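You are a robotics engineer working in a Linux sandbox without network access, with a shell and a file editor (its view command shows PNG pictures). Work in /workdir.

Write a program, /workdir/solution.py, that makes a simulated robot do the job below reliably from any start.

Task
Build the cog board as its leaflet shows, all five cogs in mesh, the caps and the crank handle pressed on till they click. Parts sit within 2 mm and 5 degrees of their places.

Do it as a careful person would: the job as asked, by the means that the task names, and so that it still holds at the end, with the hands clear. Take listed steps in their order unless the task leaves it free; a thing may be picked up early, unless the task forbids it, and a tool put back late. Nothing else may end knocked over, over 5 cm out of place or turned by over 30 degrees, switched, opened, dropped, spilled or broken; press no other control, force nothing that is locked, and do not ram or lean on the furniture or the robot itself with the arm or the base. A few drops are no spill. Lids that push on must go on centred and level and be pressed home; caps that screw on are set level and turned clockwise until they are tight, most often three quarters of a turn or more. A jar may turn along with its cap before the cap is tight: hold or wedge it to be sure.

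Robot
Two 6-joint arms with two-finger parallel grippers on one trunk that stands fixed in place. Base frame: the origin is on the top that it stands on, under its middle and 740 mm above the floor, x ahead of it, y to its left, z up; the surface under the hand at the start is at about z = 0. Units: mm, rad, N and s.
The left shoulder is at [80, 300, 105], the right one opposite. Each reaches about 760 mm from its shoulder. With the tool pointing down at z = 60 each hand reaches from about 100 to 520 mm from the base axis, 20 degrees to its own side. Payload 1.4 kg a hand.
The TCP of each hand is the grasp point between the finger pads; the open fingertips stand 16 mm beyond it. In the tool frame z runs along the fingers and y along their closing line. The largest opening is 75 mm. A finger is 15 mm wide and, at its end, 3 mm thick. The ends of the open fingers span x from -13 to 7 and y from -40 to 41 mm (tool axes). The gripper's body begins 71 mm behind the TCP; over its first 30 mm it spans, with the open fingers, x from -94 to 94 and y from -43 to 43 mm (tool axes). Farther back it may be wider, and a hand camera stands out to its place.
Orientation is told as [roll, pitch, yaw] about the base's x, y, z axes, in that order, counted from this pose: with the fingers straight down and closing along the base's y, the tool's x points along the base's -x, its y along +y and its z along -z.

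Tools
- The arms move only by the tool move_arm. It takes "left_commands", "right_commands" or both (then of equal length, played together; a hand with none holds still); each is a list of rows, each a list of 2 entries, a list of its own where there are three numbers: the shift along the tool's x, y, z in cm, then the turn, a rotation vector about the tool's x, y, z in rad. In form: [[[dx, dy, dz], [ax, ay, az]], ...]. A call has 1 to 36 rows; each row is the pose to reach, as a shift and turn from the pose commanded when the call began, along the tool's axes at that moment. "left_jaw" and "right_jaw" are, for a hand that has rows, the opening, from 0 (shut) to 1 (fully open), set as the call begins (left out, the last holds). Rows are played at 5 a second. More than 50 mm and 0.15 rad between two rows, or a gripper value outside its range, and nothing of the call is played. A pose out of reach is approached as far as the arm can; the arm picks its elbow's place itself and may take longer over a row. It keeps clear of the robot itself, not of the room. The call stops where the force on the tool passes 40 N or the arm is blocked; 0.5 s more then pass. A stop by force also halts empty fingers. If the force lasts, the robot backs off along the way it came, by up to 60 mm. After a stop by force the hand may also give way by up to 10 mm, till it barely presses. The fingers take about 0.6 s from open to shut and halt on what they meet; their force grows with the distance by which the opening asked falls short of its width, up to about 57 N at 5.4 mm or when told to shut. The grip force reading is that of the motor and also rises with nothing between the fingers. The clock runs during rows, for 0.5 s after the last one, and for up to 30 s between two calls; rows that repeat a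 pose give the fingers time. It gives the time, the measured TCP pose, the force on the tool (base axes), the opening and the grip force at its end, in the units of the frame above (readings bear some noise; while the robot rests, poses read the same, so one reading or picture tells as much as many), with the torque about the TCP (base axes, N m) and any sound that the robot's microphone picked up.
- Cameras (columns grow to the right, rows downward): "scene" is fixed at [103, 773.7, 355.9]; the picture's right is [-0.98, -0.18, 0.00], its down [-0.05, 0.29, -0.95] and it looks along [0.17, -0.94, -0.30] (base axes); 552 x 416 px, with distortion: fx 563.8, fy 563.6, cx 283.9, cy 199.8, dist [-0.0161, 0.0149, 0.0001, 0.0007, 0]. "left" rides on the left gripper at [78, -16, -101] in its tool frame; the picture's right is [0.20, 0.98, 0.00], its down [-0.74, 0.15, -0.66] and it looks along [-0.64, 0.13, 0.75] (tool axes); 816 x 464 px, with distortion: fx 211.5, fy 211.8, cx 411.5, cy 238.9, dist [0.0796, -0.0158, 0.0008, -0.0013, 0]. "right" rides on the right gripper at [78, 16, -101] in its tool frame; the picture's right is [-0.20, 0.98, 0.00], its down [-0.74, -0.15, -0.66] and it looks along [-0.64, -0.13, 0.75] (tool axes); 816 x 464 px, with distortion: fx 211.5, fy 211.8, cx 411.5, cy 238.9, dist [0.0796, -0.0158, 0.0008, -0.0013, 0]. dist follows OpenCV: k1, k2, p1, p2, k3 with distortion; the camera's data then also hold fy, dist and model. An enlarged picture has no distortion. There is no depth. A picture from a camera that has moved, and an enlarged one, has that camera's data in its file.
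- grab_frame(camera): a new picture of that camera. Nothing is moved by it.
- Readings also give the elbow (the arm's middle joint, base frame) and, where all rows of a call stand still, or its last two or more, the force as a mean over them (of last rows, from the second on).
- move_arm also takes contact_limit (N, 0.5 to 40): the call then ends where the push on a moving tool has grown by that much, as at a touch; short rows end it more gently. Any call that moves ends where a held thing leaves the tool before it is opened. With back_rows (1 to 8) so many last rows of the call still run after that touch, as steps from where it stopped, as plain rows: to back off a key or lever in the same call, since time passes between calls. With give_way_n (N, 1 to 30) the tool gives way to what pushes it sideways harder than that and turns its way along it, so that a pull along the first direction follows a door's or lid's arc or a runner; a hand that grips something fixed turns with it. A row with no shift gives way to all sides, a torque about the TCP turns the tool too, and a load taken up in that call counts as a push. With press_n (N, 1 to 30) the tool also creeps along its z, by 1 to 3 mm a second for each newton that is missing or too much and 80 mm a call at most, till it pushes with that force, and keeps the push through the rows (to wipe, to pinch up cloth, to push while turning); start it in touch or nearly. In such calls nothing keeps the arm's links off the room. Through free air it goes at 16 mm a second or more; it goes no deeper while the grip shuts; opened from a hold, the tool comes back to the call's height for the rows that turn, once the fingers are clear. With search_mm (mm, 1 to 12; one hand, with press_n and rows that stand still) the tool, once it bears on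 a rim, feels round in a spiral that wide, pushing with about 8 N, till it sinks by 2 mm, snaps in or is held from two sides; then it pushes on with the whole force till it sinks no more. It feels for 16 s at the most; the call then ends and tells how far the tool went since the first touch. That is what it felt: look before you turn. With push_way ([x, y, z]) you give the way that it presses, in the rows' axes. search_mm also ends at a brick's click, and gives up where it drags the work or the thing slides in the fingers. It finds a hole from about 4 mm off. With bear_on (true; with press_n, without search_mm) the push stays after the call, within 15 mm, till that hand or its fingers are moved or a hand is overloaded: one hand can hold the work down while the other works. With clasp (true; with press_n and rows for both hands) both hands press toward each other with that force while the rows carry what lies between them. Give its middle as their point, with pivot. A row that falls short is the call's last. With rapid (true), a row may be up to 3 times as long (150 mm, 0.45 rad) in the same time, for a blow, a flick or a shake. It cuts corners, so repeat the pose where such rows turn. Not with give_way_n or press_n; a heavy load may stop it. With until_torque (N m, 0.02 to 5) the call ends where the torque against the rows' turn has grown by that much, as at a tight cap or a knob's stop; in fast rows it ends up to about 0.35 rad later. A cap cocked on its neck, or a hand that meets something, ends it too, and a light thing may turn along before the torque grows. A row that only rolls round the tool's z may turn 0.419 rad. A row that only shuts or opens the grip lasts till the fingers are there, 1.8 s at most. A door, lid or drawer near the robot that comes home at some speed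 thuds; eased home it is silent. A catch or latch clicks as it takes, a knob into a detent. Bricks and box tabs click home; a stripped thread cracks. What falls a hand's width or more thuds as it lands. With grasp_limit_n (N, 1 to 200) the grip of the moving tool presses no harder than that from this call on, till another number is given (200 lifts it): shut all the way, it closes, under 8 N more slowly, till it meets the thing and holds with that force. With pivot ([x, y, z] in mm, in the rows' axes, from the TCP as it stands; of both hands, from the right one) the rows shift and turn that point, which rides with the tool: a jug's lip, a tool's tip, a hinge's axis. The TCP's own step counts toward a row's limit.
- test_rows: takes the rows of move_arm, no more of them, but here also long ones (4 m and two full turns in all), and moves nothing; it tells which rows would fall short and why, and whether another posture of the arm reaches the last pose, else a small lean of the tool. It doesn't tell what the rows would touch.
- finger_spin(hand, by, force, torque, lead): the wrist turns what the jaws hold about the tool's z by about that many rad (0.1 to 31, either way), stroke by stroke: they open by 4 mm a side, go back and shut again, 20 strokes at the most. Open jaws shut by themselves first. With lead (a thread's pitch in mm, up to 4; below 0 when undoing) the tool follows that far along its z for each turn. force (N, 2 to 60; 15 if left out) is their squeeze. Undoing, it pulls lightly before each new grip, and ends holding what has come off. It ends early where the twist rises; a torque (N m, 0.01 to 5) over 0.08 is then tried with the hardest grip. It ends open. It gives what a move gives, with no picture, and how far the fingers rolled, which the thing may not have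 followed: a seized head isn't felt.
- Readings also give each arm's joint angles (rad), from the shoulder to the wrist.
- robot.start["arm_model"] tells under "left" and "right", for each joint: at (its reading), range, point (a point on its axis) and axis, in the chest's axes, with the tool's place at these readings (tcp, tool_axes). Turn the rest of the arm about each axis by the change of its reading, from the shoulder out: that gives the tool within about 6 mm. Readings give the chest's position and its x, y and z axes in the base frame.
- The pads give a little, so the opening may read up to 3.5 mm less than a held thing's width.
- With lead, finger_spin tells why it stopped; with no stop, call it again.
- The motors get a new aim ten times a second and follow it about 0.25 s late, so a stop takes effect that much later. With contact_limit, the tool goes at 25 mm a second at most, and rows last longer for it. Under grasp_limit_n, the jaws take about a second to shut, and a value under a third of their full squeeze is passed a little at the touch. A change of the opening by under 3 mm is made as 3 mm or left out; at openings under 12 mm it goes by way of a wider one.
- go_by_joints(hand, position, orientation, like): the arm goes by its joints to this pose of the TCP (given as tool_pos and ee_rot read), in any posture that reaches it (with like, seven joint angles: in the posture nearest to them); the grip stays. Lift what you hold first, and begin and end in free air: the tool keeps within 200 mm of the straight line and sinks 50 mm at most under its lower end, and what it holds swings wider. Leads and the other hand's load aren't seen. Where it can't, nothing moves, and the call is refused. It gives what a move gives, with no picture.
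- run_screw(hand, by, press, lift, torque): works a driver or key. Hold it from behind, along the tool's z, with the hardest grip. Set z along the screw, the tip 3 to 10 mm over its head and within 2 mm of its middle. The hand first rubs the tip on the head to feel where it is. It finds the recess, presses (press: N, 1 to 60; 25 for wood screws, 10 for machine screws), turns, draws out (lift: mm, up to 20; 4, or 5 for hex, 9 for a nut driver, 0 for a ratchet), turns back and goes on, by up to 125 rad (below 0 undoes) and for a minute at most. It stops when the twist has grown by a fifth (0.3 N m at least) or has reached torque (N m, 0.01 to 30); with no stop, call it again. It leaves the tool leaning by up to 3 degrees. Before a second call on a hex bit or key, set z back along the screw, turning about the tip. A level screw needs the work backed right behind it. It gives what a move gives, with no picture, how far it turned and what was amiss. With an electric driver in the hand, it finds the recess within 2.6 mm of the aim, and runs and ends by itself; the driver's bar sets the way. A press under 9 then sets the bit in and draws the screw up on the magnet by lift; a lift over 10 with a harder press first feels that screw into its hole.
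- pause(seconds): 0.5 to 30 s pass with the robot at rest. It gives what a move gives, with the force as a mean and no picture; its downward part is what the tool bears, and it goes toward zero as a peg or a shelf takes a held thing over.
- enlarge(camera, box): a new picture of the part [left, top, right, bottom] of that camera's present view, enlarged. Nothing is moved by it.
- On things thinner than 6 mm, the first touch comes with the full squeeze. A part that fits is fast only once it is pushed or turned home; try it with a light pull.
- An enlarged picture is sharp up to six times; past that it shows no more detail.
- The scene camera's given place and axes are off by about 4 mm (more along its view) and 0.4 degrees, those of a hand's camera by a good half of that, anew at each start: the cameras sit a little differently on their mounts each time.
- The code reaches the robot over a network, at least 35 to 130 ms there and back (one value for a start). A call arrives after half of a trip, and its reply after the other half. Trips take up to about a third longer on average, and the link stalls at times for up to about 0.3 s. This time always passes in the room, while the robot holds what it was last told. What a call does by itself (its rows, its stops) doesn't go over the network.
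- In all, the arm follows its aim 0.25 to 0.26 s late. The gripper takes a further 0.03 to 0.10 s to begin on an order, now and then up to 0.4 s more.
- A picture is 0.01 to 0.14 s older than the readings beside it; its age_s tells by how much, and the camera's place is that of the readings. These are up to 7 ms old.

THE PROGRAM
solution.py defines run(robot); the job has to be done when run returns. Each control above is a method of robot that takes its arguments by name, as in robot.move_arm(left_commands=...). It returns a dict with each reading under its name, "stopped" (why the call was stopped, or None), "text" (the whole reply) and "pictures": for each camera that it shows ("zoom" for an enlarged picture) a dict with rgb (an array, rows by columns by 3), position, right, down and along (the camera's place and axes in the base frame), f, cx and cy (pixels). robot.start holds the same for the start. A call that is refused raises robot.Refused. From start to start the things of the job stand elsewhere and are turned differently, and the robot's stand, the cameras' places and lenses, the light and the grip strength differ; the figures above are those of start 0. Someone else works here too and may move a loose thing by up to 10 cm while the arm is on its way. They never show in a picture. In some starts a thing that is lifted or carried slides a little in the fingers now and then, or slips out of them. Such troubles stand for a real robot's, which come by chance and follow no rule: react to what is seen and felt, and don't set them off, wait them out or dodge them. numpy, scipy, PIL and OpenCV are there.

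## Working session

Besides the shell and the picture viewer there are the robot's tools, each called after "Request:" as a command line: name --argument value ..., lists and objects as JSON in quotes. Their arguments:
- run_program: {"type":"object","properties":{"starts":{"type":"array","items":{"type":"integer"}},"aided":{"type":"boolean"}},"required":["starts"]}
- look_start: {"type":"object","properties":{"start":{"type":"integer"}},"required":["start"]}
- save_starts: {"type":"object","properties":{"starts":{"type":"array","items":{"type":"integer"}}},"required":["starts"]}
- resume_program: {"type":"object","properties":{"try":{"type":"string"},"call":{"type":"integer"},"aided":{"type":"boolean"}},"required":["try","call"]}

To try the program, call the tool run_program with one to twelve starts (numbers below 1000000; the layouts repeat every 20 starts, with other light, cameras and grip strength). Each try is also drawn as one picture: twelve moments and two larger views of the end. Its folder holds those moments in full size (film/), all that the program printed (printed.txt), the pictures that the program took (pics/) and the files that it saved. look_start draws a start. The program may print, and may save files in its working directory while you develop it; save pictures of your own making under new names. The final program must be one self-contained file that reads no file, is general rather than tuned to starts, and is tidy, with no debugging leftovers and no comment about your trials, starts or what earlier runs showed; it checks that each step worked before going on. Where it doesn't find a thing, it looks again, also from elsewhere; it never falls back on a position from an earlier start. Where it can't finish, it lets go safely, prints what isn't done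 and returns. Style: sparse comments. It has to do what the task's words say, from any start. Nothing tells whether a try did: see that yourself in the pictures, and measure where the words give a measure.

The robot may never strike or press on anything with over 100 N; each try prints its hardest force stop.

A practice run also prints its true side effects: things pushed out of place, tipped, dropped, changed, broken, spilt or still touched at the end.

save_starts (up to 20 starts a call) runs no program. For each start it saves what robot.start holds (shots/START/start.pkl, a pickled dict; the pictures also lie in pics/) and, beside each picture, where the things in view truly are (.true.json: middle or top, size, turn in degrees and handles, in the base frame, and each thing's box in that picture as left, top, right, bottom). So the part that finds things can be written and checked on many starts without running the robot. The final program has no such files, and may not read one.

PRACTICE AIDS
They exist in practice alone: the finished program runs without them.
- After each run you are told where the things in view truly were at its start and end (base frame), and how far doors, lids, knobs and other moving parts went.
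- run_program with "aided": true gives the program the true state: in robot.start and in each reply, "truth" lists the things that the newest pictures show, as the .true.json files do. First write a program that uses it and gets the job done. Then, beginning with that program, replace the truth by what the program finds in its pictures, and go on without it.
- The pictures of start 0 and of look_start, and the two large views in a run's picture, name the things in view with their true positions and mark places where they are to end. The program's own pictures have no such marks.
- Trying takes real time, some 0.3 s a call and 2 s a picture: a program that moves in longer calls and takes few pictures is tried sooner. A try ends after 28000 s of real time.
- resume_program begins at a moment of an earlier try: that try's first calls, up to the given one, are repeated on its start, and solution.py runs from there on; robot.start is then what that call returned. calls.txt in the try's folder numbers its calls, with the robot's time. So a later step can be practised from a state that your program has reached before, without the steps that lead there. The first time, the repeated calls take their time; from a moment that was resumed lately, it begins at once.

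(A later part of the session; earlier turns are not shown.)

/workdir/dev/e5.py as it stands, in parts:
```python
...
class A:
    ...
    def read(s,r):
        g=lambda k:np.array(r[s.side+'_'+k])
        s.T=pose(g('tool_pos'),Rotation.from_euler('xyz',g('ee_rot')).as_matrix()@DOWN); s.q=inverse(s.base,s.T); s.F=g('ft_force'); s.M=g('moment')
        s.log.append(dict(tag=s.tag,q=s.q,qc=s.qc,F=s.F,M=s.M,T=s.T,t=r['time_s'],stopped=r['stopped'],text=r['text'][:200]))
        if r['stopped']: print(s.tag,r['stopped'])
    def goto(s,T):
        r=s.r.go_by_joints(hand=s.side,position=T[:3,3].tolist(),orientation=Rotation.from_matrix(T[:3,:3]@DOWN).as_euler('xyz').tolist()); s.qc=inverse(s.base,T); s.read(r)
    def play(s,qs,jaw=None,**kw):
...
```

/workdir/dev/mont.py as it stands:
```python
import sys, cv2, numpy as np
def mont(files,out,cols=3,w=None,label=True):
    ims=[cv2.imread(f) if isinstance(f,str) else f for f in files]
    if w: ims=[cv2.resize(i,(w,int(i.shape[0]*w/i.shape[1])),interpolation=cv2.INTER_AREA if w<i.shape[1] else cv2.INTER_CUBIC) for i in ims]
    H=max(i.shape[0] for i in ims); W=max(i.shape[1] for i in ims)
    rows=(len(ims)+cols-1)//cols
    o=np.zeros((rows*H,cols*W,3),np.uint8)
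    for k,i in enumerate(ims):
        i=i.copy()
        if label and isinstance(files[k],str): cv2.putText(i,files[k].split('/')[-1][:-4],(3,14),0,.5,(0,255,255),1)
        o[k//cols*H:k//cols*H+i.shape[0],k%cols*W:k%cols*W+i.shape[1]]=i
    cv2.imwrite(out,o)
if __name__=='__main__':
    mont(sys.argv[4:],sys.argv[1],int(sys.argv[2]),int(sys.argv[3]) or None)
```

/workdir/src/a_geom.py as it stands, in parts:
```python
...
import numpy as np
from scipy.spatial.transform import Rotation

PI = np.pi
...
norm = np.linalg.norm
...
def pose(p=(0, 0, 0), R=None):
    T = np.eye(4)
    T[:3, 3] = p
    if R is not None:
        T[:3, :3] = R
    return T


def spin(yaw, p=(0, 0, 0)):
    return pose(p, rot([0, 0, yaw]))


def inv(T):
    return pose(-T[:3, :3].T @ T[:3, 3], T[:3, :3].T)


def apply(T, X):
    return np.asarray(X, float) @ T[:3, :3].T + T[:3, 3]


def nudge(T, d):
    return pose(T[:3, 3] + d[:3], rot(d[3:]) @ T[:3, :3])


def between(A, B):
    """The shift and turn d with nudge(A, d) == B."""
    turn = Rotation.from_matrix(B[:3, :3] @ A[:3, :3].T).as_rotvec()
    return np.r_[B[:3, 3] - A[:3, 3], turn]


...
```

```bash
cd /workdir && cat > src/b_vision.py <<'EOF'


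# ---------------------------------------------------------------- shapes

def ring(r, z, centre=(0, 0), n=36):
    a = np.arange(n) * 2 * PI / n
    return np.c_[centre[0] + r * np.cos(a), centre[1] + r * np.sin(a), np.full(n, float(z))]


def lathe(profile, centre=(0, 0), n=36):
    return np.array([ring(r, z, centre, n) for r, z in profile])


def slab(half_x, half_y, z0, z1, fillet, y=0.0):
    rings = []
    for a in np.array([0, 1, 2, 2, 3, 4]) * PI / 4:
        r = max(fillet * np.sin(a), 0.01)
        z = (z0 + fillet if len(rings) < 3 else z1 - fillet) - fillet * np.cos(a)
        edge = []
        for k, signs in enumerate([(1, 1), (-1, 1), (-1, -1), (1, -1)]):
            t = PI / 2 * (k + np.arange(4) / 3)
            edge += list(np.multiply(signs, [half_x - fillet, half_y - fillet]) + r * np.c_[np.cos(t), np.sin(t)])
        edge = np.array(edge) + [0, y]
        ahead = np.roll(edge, -1, 0)
        points = [p + (q - p) * s for k, (p, q) in enumerate(zip(edge, ahead))
                  for s in (np.arange(16) / 16 if k % 4 == 3 else [0])]
        rings.append(np.c_[points, np.full(len(points), z)])
    return np.array(rings)


def gear(teeth):
    pitch = 2.5 * teeth
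    root = pitch - 6.05
    flank = [(np.sqrt(root ** 2 - 3.31 ** 2), 3.31), (pitch + 0.33, 3.15), (pitch + 4.5, 1.09)]
    tooth = [(x, -y, 0) for x, y in flank] + [(x, y, 0) for x, y in flank[::-1]]
    tooth.append((root * np.cos(PI / teeth), root * np.sin(PI / teeth), 0))
    edge = np.vstack([apply(spin(2 * PI * k / teeth), tooth) for k in range(teeth)])
    return np.array([edge, edge + [0, 0, DISC]])


def hull(points):
    planes = ConvexHull(np.reshape(points, (-1, 3))).equations
    return np.unique(planes.round(4), axis=0)


class Mesh:
    """Closed solids, each given as a stack of rings."""

    def __init__(self, *solids):
        points, quads, edges, normals, spots, self.lids = [], [], [], [], [], []
        first = face = 0
        for solid in solids:
            m, n, _ = solid.shape
            flat = solid.reshape(-1, 3)
            index = first + np.arange(m * n).reshape(m, n)
            ahead = np.roll(index, -1, 1)
            quad = np.stack([index[:-1], ahead[:-1], ahead[1:], index[1:]], -1).reshape(-1, 4)
            corner = flat[quad - first]
            normals += [np.cross(corner[:, 2] - corner[:, 0], corner[:, 3] - corner[:, 1]), [[0, 0, -1], [0, 0, 1]]]
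            spots += [corner.mean(1), [solid[0, 0], solid[-1, 0]]]
            side = face + np.arange((m - 1) * n).reshape(m - 1, n)
            face += side.size + 2
            tier = np.vstack([np.full(n, face - 2), side, np.full(n, face - 1)])
            edges += [np.stack([index, ahead, tier[1:], tier[:-1]], -1).reshape(-1, 4),
                      np.stack([index[:-1], index[1:], np.roll(side, 1, 1), side], -1).reshape(-1, 4)]
            points.append(flat)
            quads.append(quad)
            self.lids += [index[0], index[-1]]
            first += m * n
        self.points, self.quads, self.edges, self.normals, self.spots = map(
            np.vstack, (points, quads, edges, normals, spots))

    def mask(self, view, T):
        out = np.zeros(view.valid.shape, np.uint8)
        X = apply(T, self.points)
        u = np.round(np.clip(view.pixels(X), -5000, 5000) * 16).astype(np.int32)
        ahead = X[:, 2] > 10
        for quad in u[self.quads[ahead[self.quads].all(1)]]:
            cv2.fillConvexPoly(out, quad, 1, 8, 4)
        for lid in self.lids:
            if ahead[lid].sum() > 2:
                cv2.fillPoly(out, [u[lid[ahead[lid]]]], 1, 8, 4)
        return out

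    def outline(self, view, T):
        """Model points along the silhouette, with their pixels and outward normals."""
        front = ((inv(T)[:3, 3] - self.spots) * self.normals).sum(1) > 0
        X = apply(T, self.points)
        u = view.pixels(X)
        e = self.edges[front[self.edges[:, 2]] != front[self.edges[:, 3]]]
        e = e[(X[e[:, :2], 2] > 20).all(1) & (view.inside(u[e[:, :2]], -300)).all(1)]
        along = u[e[:, 1]] - u[e[:, 0]]
        length = norm(along, axis=1) + 1e-9
        run = np.r_[0, np.cumsum(length)]
        marks = np.arange(1.5, run[-1], 3.0)
        k = np.searchsorted(run, marks) - 1
        share = ((marks - run[k]) / length[k])[:, None]
        P = self.points[e[k, 0]] * (1 - share) + self.points[e[k, 1]] * share
        n = along[k, ::-1] * [-1, 1] * (np.where(front[e[k, 2]], 1, -1) / length[k])[:, None]
        u = view.pixels(apply(T, P))
        keep = view.inside(u, 5) & (pick(view.valid, u) > 0)
        if keep.any():
            own = self.mask(view, T)
            keep &= (pick(own, u + 2 * n) == 0) & (pick(own, u + 4 * n) == 0)
        return P[keep], u[keep], n[keep]


class Kind:
    """A sort of part: its looks, its bulk and where the fingertips take it."""

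    def __init__(self, name, colour, mesh, bulk, width, tips, teeth=0):
        self.name, self.colour, self.width, self.tips, self.teeth = name, colour, width, tips, teeth
        self.mesh, self.bulk = mesh, bulk
        self.layers = [(mesh, colour)]
        self.hulls = [hull(lathe([(r, z0), (r, z1)], (x, 0), 12)) for x, r, z0, z1 in bulk]
        self.radius = max(b[1] for b in bulk)
        self.height = max(b[3] for b in bulk)


def cog(colour, teeth, pin=False):
    solids = [gear(teeth), lathe([(11.1, DISC), (11.1, 24.8), (9.9, 26)])]
    bulk = [(0, 2.5 * teeth + 4.5, 0, 12), (0, 11.3, 12, 26)] + [(CRANK, 3.6, 12, PIN_TOP)] * pin
    return Kind(colour + " cog", colour, Mesh(*solids), bulk, 22.2, 14.0, teeth)


def fingers(width):
    solids = []
    for side in (1, -1):
        rings = []
        for z, front, back, thick, inner in FINGER:
            P = np.array([(front, inner, z), (front, inner + thick, z),
                          (back, inner + min(thick, 4), z), (back, inner, z)])
            P[:, 1] = side * (P[:, 1] + width / 2)
            rings.append(P[::side])
        solids.append(np.array(rings))
    return solids


def hand_hulls(width):
    return [(PALM_HULL, np.eye(4))] + [(planes, pose([0, side * width / 2, 0]))
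                                       for side, planes in FINGER_HULLS]


TIP = 15.3
FINGER = [(-62, 6.6, -87, 24, 3), (-45, 6.57, -58.4, 18.4, 2.96),
          (-11.75, 6.37, -29.2, 6.93, 0.73), (14.85, 6.36, -5.15, 3.08, -0.17)]
FINGER_HULLS = [(side, hull(solid[k:k + 2])) for side, solid in zip((1, -1), fingers(0)) for k in range(3)]
PALM_HULL = hull([(x, y, z) for x in (-96, 25) for y in (-52, 52) for z in (-200, -60)])

DISC, CRANK, PIN_TOP = 11.4, 27.0, 24.0
BOARD_TOP, SHOULDER, STUD_TOP = 18.0, 45.2, 54.8
BOARD_HALF = np.array([74.8, 165.0])
PEGS = np.array([(-8.85, 90.85), (19.79, 36.99), (-8.21, -11.51), (24.11, -63.24), (-3.89, -111.74)])
PEG = [(5, 18), (5, 44.4), (4.2, SHOULDER), (3.3, SHOULDER + 0.01), (3.3, 53.3), (1.8, STUD_TOP)]
BOARD = [(Mesh(slab(*BOARD_HALF, 0, BOARD_TOP, 2.7)), "board"),
         (Mesh(slab(64.9, 7.4, 17, 21.7, 0.4, 152.3)), "red"),
         (Mesh(*[lathe(PEG, c, 20) for c in PEGS]), None)]
COGS = [cog("red", 16, True), cog("yellow", 8), cog("blue", 14), cog("green", 10), cog("orange", 12)]
CAP = Kind("cap", "white", Mesh(lathe([(10, 0), (10, 12.45), (6.05, 16.45)])), [(0, 10, 0, 16.5)], 20.0, 3.0)
HANDLE = Kind("handle", "purple", Mesh(lathe([(7.56, 0), (7.56, 12.8), (9, 24.4), (9, 41.2), (6.2, 46)])),
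              [(0, 9, 0, 46)], 18.0, 27.0)
KINDS = COGS + [CAP, HANDLE]


# ---------------------------------------------------------------- pictures

# hue, hue tolerance, least and most saturation, least value
COLOURS = {"wood": (34, 15, 0.25, 0.72, 0.25), "red": (358, 14, 0.5, 1, 0.14),
           "yellow": (50, 10, 0.6, 1, 0.2), "blue": (213, 14, 0.55, 1, 0.2),
           "green": (110, 28, 0.42, 1, 0.12), "orange": (21, 10, 0.68, 1, 0.2),
           "purple": (275, 25, 0.35, 1, 0.1), "dark": (0, 200, -1, 0.2, -1)}


def pick(image, u):
    return image[np.clip(np.rint(u[..., 1]).astype(int), 0, image.shape[0] - 1),
                 np.clip(np.rint(u[..., 0]).astype(int), 0, image.shape[1] - 1)]


def white_balance(picture):
    """Gains that make the gripper's body, always in view, a neutral grey."""
    image = cv2.GaussianBlur(picture["rgb"].astype(np.float32), (0, 0), 1.5)
    grey = np.median(image[370:450, 350:460].reshape(-1, 3), 0) + 1e-3
    return (grey.mean() / grey * (52 / grey.mean()) ** 0.6).astype(np.float32)


def camera_pose(picture):
    axes = np.c_[picture["right"], picture["down"], picture["along"]]
    return pose(picture["position"], Rotation.from_matrix(axes).as_matrix())


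class View:
    """An undistorted, colour-balanced picture."""

    def __init__(self, picture, gain):
        self.f, self.centre = picture["f"], np.array([picture["cx"], picture["cy"]]) - 0.5
        rgb = picture["rgb"]
        self.size = np.array(rgb.shape[1::-1])
        self.valid = np.ones(rgb.shape[:2], np.uint8)
        if "dist" in picture:
            K = [np.array([[self.f, 0, self.centre[0]], [0, fy, self.centre[1]], [0, 0, 1]])
                 for fy in (picture["fy"], self.f)]
            maps = cv2.initUndistortRectifyMap(K[0], np.array(picture["dist"]), None, K[1],
                                               rgb.shape[1::-1], cv2.CV_32FC1)
            rgb = cv2.remap(rgb, *maps, cv2.INTER_CUBIC)
            y, x = np.indices(rgb.shape[:2])
            near = np.hypot(x - self.centre[0], y - self.centre[1]) < 1.85 * self.f
            self.valid = (near & self.inside(np.dstack(maps), 2)).astype(np.uint8)
        self.image = cv2.GaussianBlur(rgb.astype(np.float32), (0, 0), 0.7) * gain
        self.hsv = cv2.split(cv2.cvtColor(self.image / 255, cv2.COLOR_RGB2HSV))
        self.masks = {}

    def pixels(self, X):
        return X[..., :2] / np.maximum(X[..., 2:], 1e-3) * self.f + self.centre

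    def ray(self, u):
        return np.r_[(u - self.centre) / self.f, 1]

    def inside(self, u, margin):
        return ((u >= margin) & (u < self.size - margin)).all(-1)

    def mask(self, colour):
        if colour not in self.masks:
            h, s, v = self.hsv
            if colour == "board":
                found = self.mask("wood") + self.mask("red") > 0
            elif colour == "white":
                r, g, b = cv2.split(self.image)
                found = (s < 0.17) & (v > 0.4) & (r + b > 1.87 * g)
            else:
                hue, spread, low, high, value = COLOURS[colour]
                found = (np.abs((h - hue + 180) % 360 - 180) < spread) & (s > low) & (s <= high) & (v > value)
                if colour == "dark":
                    found &= v < 0.38
            self.masks[colour] = (found & (self.valid > 0)).astype(np.float32)
        return self.masks[colour]

    def edges(self, u, n, reach, colour):
        """Offsets along n to the nearest edge of that colour, and which were found."""
        t = np.arange(-reach - 3, reach + 3.01, 0.5)
        grid = (u[:, None] + n[:, None] * t[:, None]).astype(np.float32)

        def across(image):
            return cv2.remap(image, grid[..., 0], grid[..., 1], cv2.INTER_LINEAR, borderMode=cv2.BORDER_REPLICATE)

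        line, t = across(self.image), t[6:-6]
        slope = norm(line[:, 7:-5] - line[:, 5:-7], axis=2)
        own = across(self.mask(colour or "wood"))
        if colour:
            drop = np.clip(own[:, 1:-11] - own[:, 11:-1], 0, 1)
            score = np.minimum(slope, 25) * drop + 0.02 * slope * (drop > 0.4)
        else:
            score = slope * own[:, 2:-10] * 0.7
        peak = np.zeros(slope.shape, bool)
        peak[:, 1:-1] = (slope[:, 1:-1] >= slope[:, :-2]) & (slope[:, 1:-1] > slope[:, 2:])
        score = score * peak * np.exp(-0.7 * (t / reach) ** 2)
        i, k = np.arange(len(u)), np.clip(score.argmax(1), 1, len(t) - 2)
        a, b, c = slope[i, k - 1], slope[i, k], slope[i, k + 1]
        offset = t[k] + 0.25 * np.clip((a - c) / np.minimum(a - 2 * b + c, -1e-6), -1, 1)
        return offset, (score[i, k] > 2.5) & (pick(self.valid, u + n * (offset[:, None] + 3)) > 0)


def hidden(X, blockers, margin):
    """Which points (camera frame) lie behind any of the convex blockers."""
    out = np.zeros(len(X), bool)
    for planes, T in blockers:
        normals = planes[:, :3] @ T[:3, :3].T
        room = margin + normals @ T[:3, 3] - planes[:, 3]
        rate = X @ normals.T
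        with np.errstate(divide="ignore", invalid="ignore"):
            t = room / rate
        enter = np.where(rate < 0, t, 0).max(1)
        leave = np.where(rate > 0, t, 1).min(1)
        out |= enter < np.minimum(leave, 1)
    return out


class Fit:
    """Pose of a model in the camera frame from its silhouette edges, given a prior."""

    def __init__(self, views, layers, prior, covariance, blockers, reaches, start=None, margin=1.0):
        self.pose = prior if start is None else start
        belief = np.linalg.inv(covariance)
        for reach in reaches:
            matches, seen = self.match(views, layers, blockers, reach, margin)
            P, u, n, f, layer = matches
            for _ in range(3):
                X = apply(self.pose, P)
                miss = ((X[:, :2] / X[:, 2:] - u) * n).sum(1) * X[:, 2]
                pull = np.c_[n, -(X[:, :2] * n).sum(1) / X[:, 2]]
                J = np.c_[pull, np.cross(X - self.pose[:3, 3], pull)]
                pixel = X[:, 2] / f
                scale = np.maximum(reach / 4, 0.35 * pixel)
                weight = 1 / (1 + (miss / scale) ** 2) / ((0.6 * pixel) ** 2 + 0.04 + (reach / 3) ** 2)
                self.information = J.T @ (J * weight[:, None])
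                self.pose = nudge(self.pose, -np.linalg.solve(
                    self.information + belief, J.T @ (weight * miss) + belief @ between(prior, self.pose)))
        agree = np.abs(miss) < 0.3 + 0.6 * pixel
        self.seen = seen
        self.agree = np.bincount(layer[agree], minlength=len(layers))
        self.quality = self.agree.sum() / (seen.sum() + 5)
        self.covariance = np.linalg.inv(self.information + belief)
        shift = between(prior, self.pose)
        self.surprise = np.sqrt(shift @ belief @ shift)

    def match(self, views, layers, blockers, reach, margin):
        found, seen = [np.zeros((0, 9))], np.zeros(len(layers), int)
        for view in views:
            for k, (mesh, colour) in enumerate(layers):
                if colour is None and reach > 2.5:
                    continue
                P, u, n = mesh.outline(view, self.pose)
                X = apply(self.pose, P)
                free = ~hidden(X, blockers, margin)
                if not free.any():
                    continue
                P, u, n = P[free], u[free], n[free]
                span = np.clip(reach * view.f / np.median(X[free, 2]), 1.5, 45)
                offset, ok = view.edges(u, n, span, colour)
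                u = (u + n * offset[:, None] - view.centre) / view.f
                found.append(np.c_[P, u, n, np.full(len(P), view.f), np.full(len(P), k)][ok])
                seen[k] += len(P)
        found = np.vstack(found)
        return (found[:, :3], found[:, 3:5], found[:, 5:7], found[:, 7], found[:, 8].astype(int)), seen
EOF
sed -i 's/^from scipy.spatial.transform import Rotation/from scipy.spatial import ConvexHull\nfrom scipy.spatial.transform import Rotation/' src/a_geom.py
cat > dev/lib.py <<'EOF'
import sys,pickle,glob,time,json
sys.path.insert(0,'/workdir/dev')
exec(compile(''.join(open(f).read() for f in sorted(glob.glob('/workdir/src/[a-z]_*.py'))),'/workdir/dev/all.py','exec'))
open('/workdir/dev/all.py','w').write(''.join(open(f).read() for f in sorted(glob.glob('/workdir/src/[a-z]_*.py'))))
from mont import mont
np.set_printoptions(precision=2,suppress=True,linewidth=220)
def draw(v,items,k=1,blockers=()):
    im=cv2.resize(np.clip(v.image,0,255).astype(np.uint8),None,fx=k,fy=k,interpolation=cv2.INTER_CUBIC)
    for mesh,T in items:
        P,u,n=mesh.outline(v,T); u=u[~hidden(apply(T,P),blockers,1)]
        for p in u: cv2.circle(im,tuple(np.round(((p+.5)*k-.5)*16).astype(int)),12,(0,255,255),-1,cv2.LINE_AA,4)
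    return im[...,::-1].copy()
EOF
cat dev/g6.py | sed -n 28,60p; python3 - <<'EOF'
import pickle
log=pickle.load(open('/workdir/dev/log5.pkl','rb'))
for i,l in enumerate(log): print(i,l['side'],l.get('tag'),l.get('T',[[0]*4]*3)[0][3],l.get('T',[[0]*4]*3)[1][3],l.get('T',[[0]*4]*3)[2][3],l['pic']['f'],l.get('w'),list(l.keys()) if i==0 else '')
EOF
```

```text
                Hp+=Bm.T@(Bm*w[:,None])-C.T@Hi@C; gp+=Bm.T@(w*r)-C.T@Hi@g; keep.append((Hi,C,g)); rr.append(r)
            dp=-np.linalg.solve(Hp,gp); p=p+dp
            for g_,(Hi,C,g) in zip(G,keep): g_[1]=step(g_[1],-Hi@(g+C@dp))
    print(p,[np.median(np.abs(r)).round(2) for r in rr])
    for vs,T,name,bd in G: W=vs[0].T@T; print('  ',name,W[:3,3],np.degrees(logr(W[:3,:3])))
    return p
def start(i,name,bd,p,X,n=1):
    l=log[i]; v=View(l['zoom'][0] if 'zoom' in l else l['pic']); m=member(v,name); best=None
    E=np.eye(4) if l['side']=='scene' else (log[6]['Tb']@inv(pose(np.eye(3),[290,-130,0]))@View(log[6]['pic']).T if l['side']=='left' else log[18]['Tb']@inv(pose(np.eye(3),[290,-130,0]))@View(log[18]['pic']).T)
    k,lab,st,cen=cv2.connectedComponentsWithStats(m.astype(np.uint8)); u0=v.px(xf(E@inv(v.T),np.array(X,float))); j=min([j for j in range(1,k) if st[j,4]>800],key=lambda j:np.linalg.norm(cen[j]-u0)); m=lab==j
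    for a in np.arange(0,1,1/8 if n>1 else 1)*2*np.pi/n:
        T=E@inv(v.T)@pose(rv([0,0,a]),X)
        for _ in range(2):
            mm=bd(p).mask(v,T); c=np.argwhere(mm).mean(0)[::-1]; T[:2,3]+=(cen[j]-c)*T[2,3]/v.f
        mm=bd(p).mask(v,T)>0; sc=(mm&m).sum()/(mm|m).sum()
        if best is None or sc>best[0]: best=sc,T
    return [[v],best[1],name,bd]
Rs=[(8,0),(5,0),(4,0),(3,1),(3,1),(2,1),(2,1),(1.5,1),(1.5,1),(1,1)]
p=np.array([6,3.2,0,3,4.5,1.2,12,11,26,.7])
G=[start(i,nm,(lambda p,n=n:cog(n,p)),p,X,n) for i,nm,n,X in ((5,'red',16,[275,150,4]),(6,'red',16,[275,150,4]),(0,'red',16,[275,150,4]),(16,'orange',12,[345,-390,4]),(18,'yellow',8,[255,-380,4]),(3,'orange',12,[345,-390,4]))]
p=ba(G,p,[4,8],Rs); ims=[draw(vs[0],[(bd(p).outline(vs[0],T,2.)[2],(0,255,255))],1) for vs,T,name,bd in G]
capb=lambda p:rev([(p[0],0),(p[0],p[1]),(p[2],p[3])])
p=np.array([10,12,5.5,17.]); G=[start(i,'cap',capb,p,X) for i,X in ((9,[310,237,4]),(1,[310,237,4]),(6,[310,237,4]),(6,[370,237,4]))]
p=ba(G,p,[0],Rs); ims+=[draw(vs[0],[(bd(p).outline(vs[0],T,2.)[2],(255,0,0))],1) for vs,T,name,bd in G]
v=View(log[17]['zoom'][0]); ims.append(v.rgb[...,::-1].copy())
mont([ims[k] for k in (1,4,2,7,6,10)],'m.png',2)
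0 scene None 0 0 0 3377.9 None ['side', 'pic']
1 scene None 0 0 0 3343.8 None 
2 scene None 0 0 0 3380.9 None 
3 scene None 0 0 0 3380.9 None 
4 scene None 0 0 0 1232.5 None 
5 left None 271.9 150.0 100.4 211.5 75.0 
6 left None 271.7 150.1 62.1 211.5 75.0 
7 scene None 0 0 0 1411.9 None 
8 left None 311.4 234.2 97.4 211.5 75.0 
9 left None 305.5 235.3 57.7 211.5 75.0 
10 right None 279.3 -30.2 110.2 211.5 75.0 
11 right None 309.6 -77.8 105.0 211.5 75.0 
12 right None 280.5 -128.9 109.1 211.5 75.0 
13 right None 310.2 -180.2 108.3 211.5 75.0 
14 right None 277.8 -233.3 99.7 211.5 75.0 
15 right None 274.7 -133.0 90.7 211.5 75.0 
16 right None 343.4 -392.2 100.2 211.5 75.0 
17 right None 420.1 -475.5 101.7 211.5 75.0 
18 right None 254.9 -382.5 100.6 211.5 75.0 
19 right None 254.2 -380.6 99.5 211.5 45.0 
20 right None 254.1 -380.5 99.5 211.5 23.0 
21 right None 254.0 -380.4 99.5 211.5 18.0 
22 right None 254.0 -380.3 99.4 211.5 0.0 
```

```bash
cd /workdir && cat > dev/t.py <<'EOF'
from lib import *
log=pickle.load(open('/workdir/dev/log5.pkl','rb')); ims=[]
red=COGS[0]
for i in (5,6,0):
    l=log[i]; p=l['zoom'][0] if 'zoom' in l else l['pic']; g=white_balance(l['pic']) if 'zoom' in l else np.ones(3,np.float32); v=View(p,g)
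    E=np.eye(4) if i==0 else log[6]['Tb']@inv(pose([290,-130,0]))@camera_pose(log[6]['pic'])
    T=E@inv(camera_pose(p))@spin(np.radians(142),[275,150,4])
    c=np.argwhere(v.mask('red')).mean(0)[::-1]
    for _ in range(2): T[:2,3]+=(c-np.argwhere(red.mesh.mask(v,T)).mean(0)[::-1])*T[2,3]/v.f
    t=time.time(); f=Fit([v],red.layers,T,np.diag([25]*3+[.03**2]*3),[],[3,2,1.2,.8,.6]); print(time.time()-t,f.quality,f.seen,np.sqrt(np.diag(f.covariance))*[1,1,1,57,57,57]); T=f.pose
    from scipy.optimize import least_squares
    x=np.array([27,0,3.3,23.5,1.]); bd=lambda x:Mesh(lathe([(x[2],DISC),(x[2],x[3]-x[4]),(x[2]-x[4],x[3])],x[:2]))
    for R in (8,5,3,2,2):
        P,u,n=bd(x).outline(v,T); d,ok=v.edges(u,n,R,'wood'); u=(u+n*d[:,None])[ok]; n=n[ok]; P=P[ok]
        def res(y):
            r=P[:,:2]-x[:2]; rr=norm(r,axis=1); Q=P.copy(); top=P[:,2]>x[3]-x[4]-.01; fr=np.clip((P[:,2]-x[3]+x[4])/x[4],0,1)
            Q[:,:2]=y[:2]+r/rr[:,None]*(rr+y[2]-x[2]-fr*(y[4]-x[4]))[:,None]; Q[:,2]+=top*(y[3]-x[3]-(1-fr)*(y[4]-x[4]))
            return np.r_[((v.pixels(apply(T,Q))-u)*n).sum(1),(y-x)*.5]
        x=least_squares(res,x,loss='soft_l1',f_scale=.5).x
    print('pin',x)
    im=draw(v,[(red.mesh,T),(bd(x),T)],1); ims.append(im)
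mont(ims,'/workdir/dev/m.png',2)
EOF
cd dev && python3 t.py
```

```text
0.013676881790161133 0.06950672645739911 [441] [0.17 0.58 1.43 1.46 0.94 0.67]
pin [27.   0.   3.3 23.5  1. ]
0.013945579528808594 0.021568627450980392 [505] [0.36 0.41 1.25 1.53 1.63 0.9 ]
pin [27.   0.   3.3 23.5  1. ]
0.015109777450561523 0.9707724425887265 [474] [0.05 0.1  0.51 0.06 0.06 0.05]
pin [26.34  0.23  3.34 23.27  1.59]
```

View /workdir/dev/m.png

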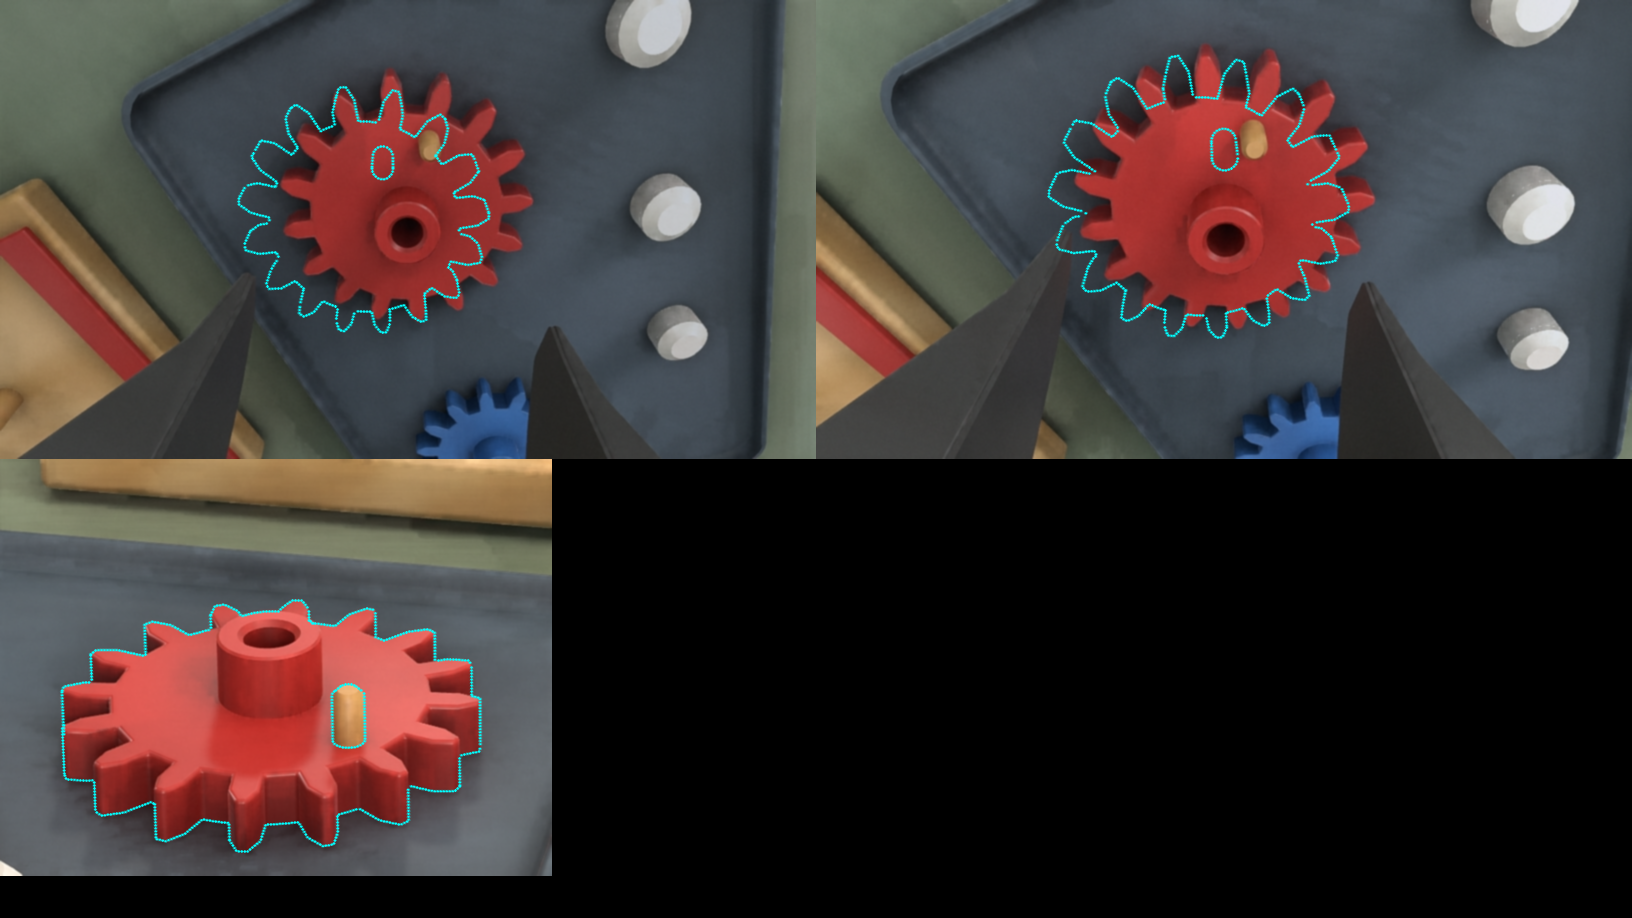

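```bash
cd /workdir/dev && sed -i "s/c=np.argwhere(v.mask('red')).mean(0)\[::-1\]/k,lab,st,cen=cv2.connectedComponentsWithStats(v.mask('red').astype(np.uint8)); c=cen[1+st[1:,4].argmax()]/" t.py && python3 t.py; cat >> t.py <<'EOF'
# disc height
for D in (10.6,11,11.4,11.8,12.2):
    DISC=D; k=cog('red',16,True); out=[]
    for i in (5,6,0):
        l=log[i]; p=l['zoom'][0] if 'zoom' in l else l['pic']; g=white_balance(l['pic']) if 'zoom' in l else np.ones(3,np.float32); v=View(p,g)
        E=np.eye(4) if i==0 else log[6]['Tb']@inv(pose([290,-130,0]))@camera_pose(log[6]['pic'])
        T=E@inv(camera_pose(p))@spin(np.radians(142),[275,150,4])
        kk,lab,st,cen=cv2.connectedComponentsWithStats(v.mask('red').astype(np.uint8)); c=cen[1+st[1:,4].argmax()]
        for _ in range(2): T[:2,3]+=(c-np.argwhere(red.mesh.mask(v,T)).mean(0)[::-1])*T[2,3]/v.f
        f=Fit([v],k.layers,T,np.diag([25]*3+[.03**2]*3),[],[3,2,1.2,.8,.6,.6]); P,u,n=k.mesh.outline(v,f.pose); d,ok=v.edges(u,n,3,'red'); out.append(np.abs(d[ok]).mean())
    print(D,np.round(out,3).tolist())
EOF
python3 t.py | tail -5
```

```text
0.011726856231689453 0.9538461538461539 [450] [0.03 0.06 0.16 0.18 0.17 0.1 ]
pin [26.49 -0.07  3.39 21.83  2.67]
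0.012056112289428711 0.9769673704414588 [516] [0.03 0.04 0.12 0.13 0.12 0.07]
pin [26.45 -0.09  3.39 22.36  2.14]
0.013138771057128906 0.9707724425887265 [474] [0.05 0.1  0.51 0.06 0.06 0.05]
pin [26.34  0.23  3.34 23.27  1.59]
10.6 [0.252, 0.294, 0.319]
11 [0.252, 0.294, 0.319]
11.4 [0.252, 0.294, 0.319]
11.8 [0.252, 0.294, 0.319]
12.2 [0.252, 0.294, 0.319]
```

```bash
cd /workdir/dev && sed -i "s/    DISC=D; k=/    import lib; lib.DISC=D; k=/" t.py && python3 t.py | tail -5
```

```text
10.6 [0.23, 0.253, 0.439]
11 [0.226, 0.232, 0.324]
11.4 [0.252, 0.294, 0.319]
11.8 [0.281, 0.371, 0.42]
12.2 [0.356, 0.462, 0.541]
```

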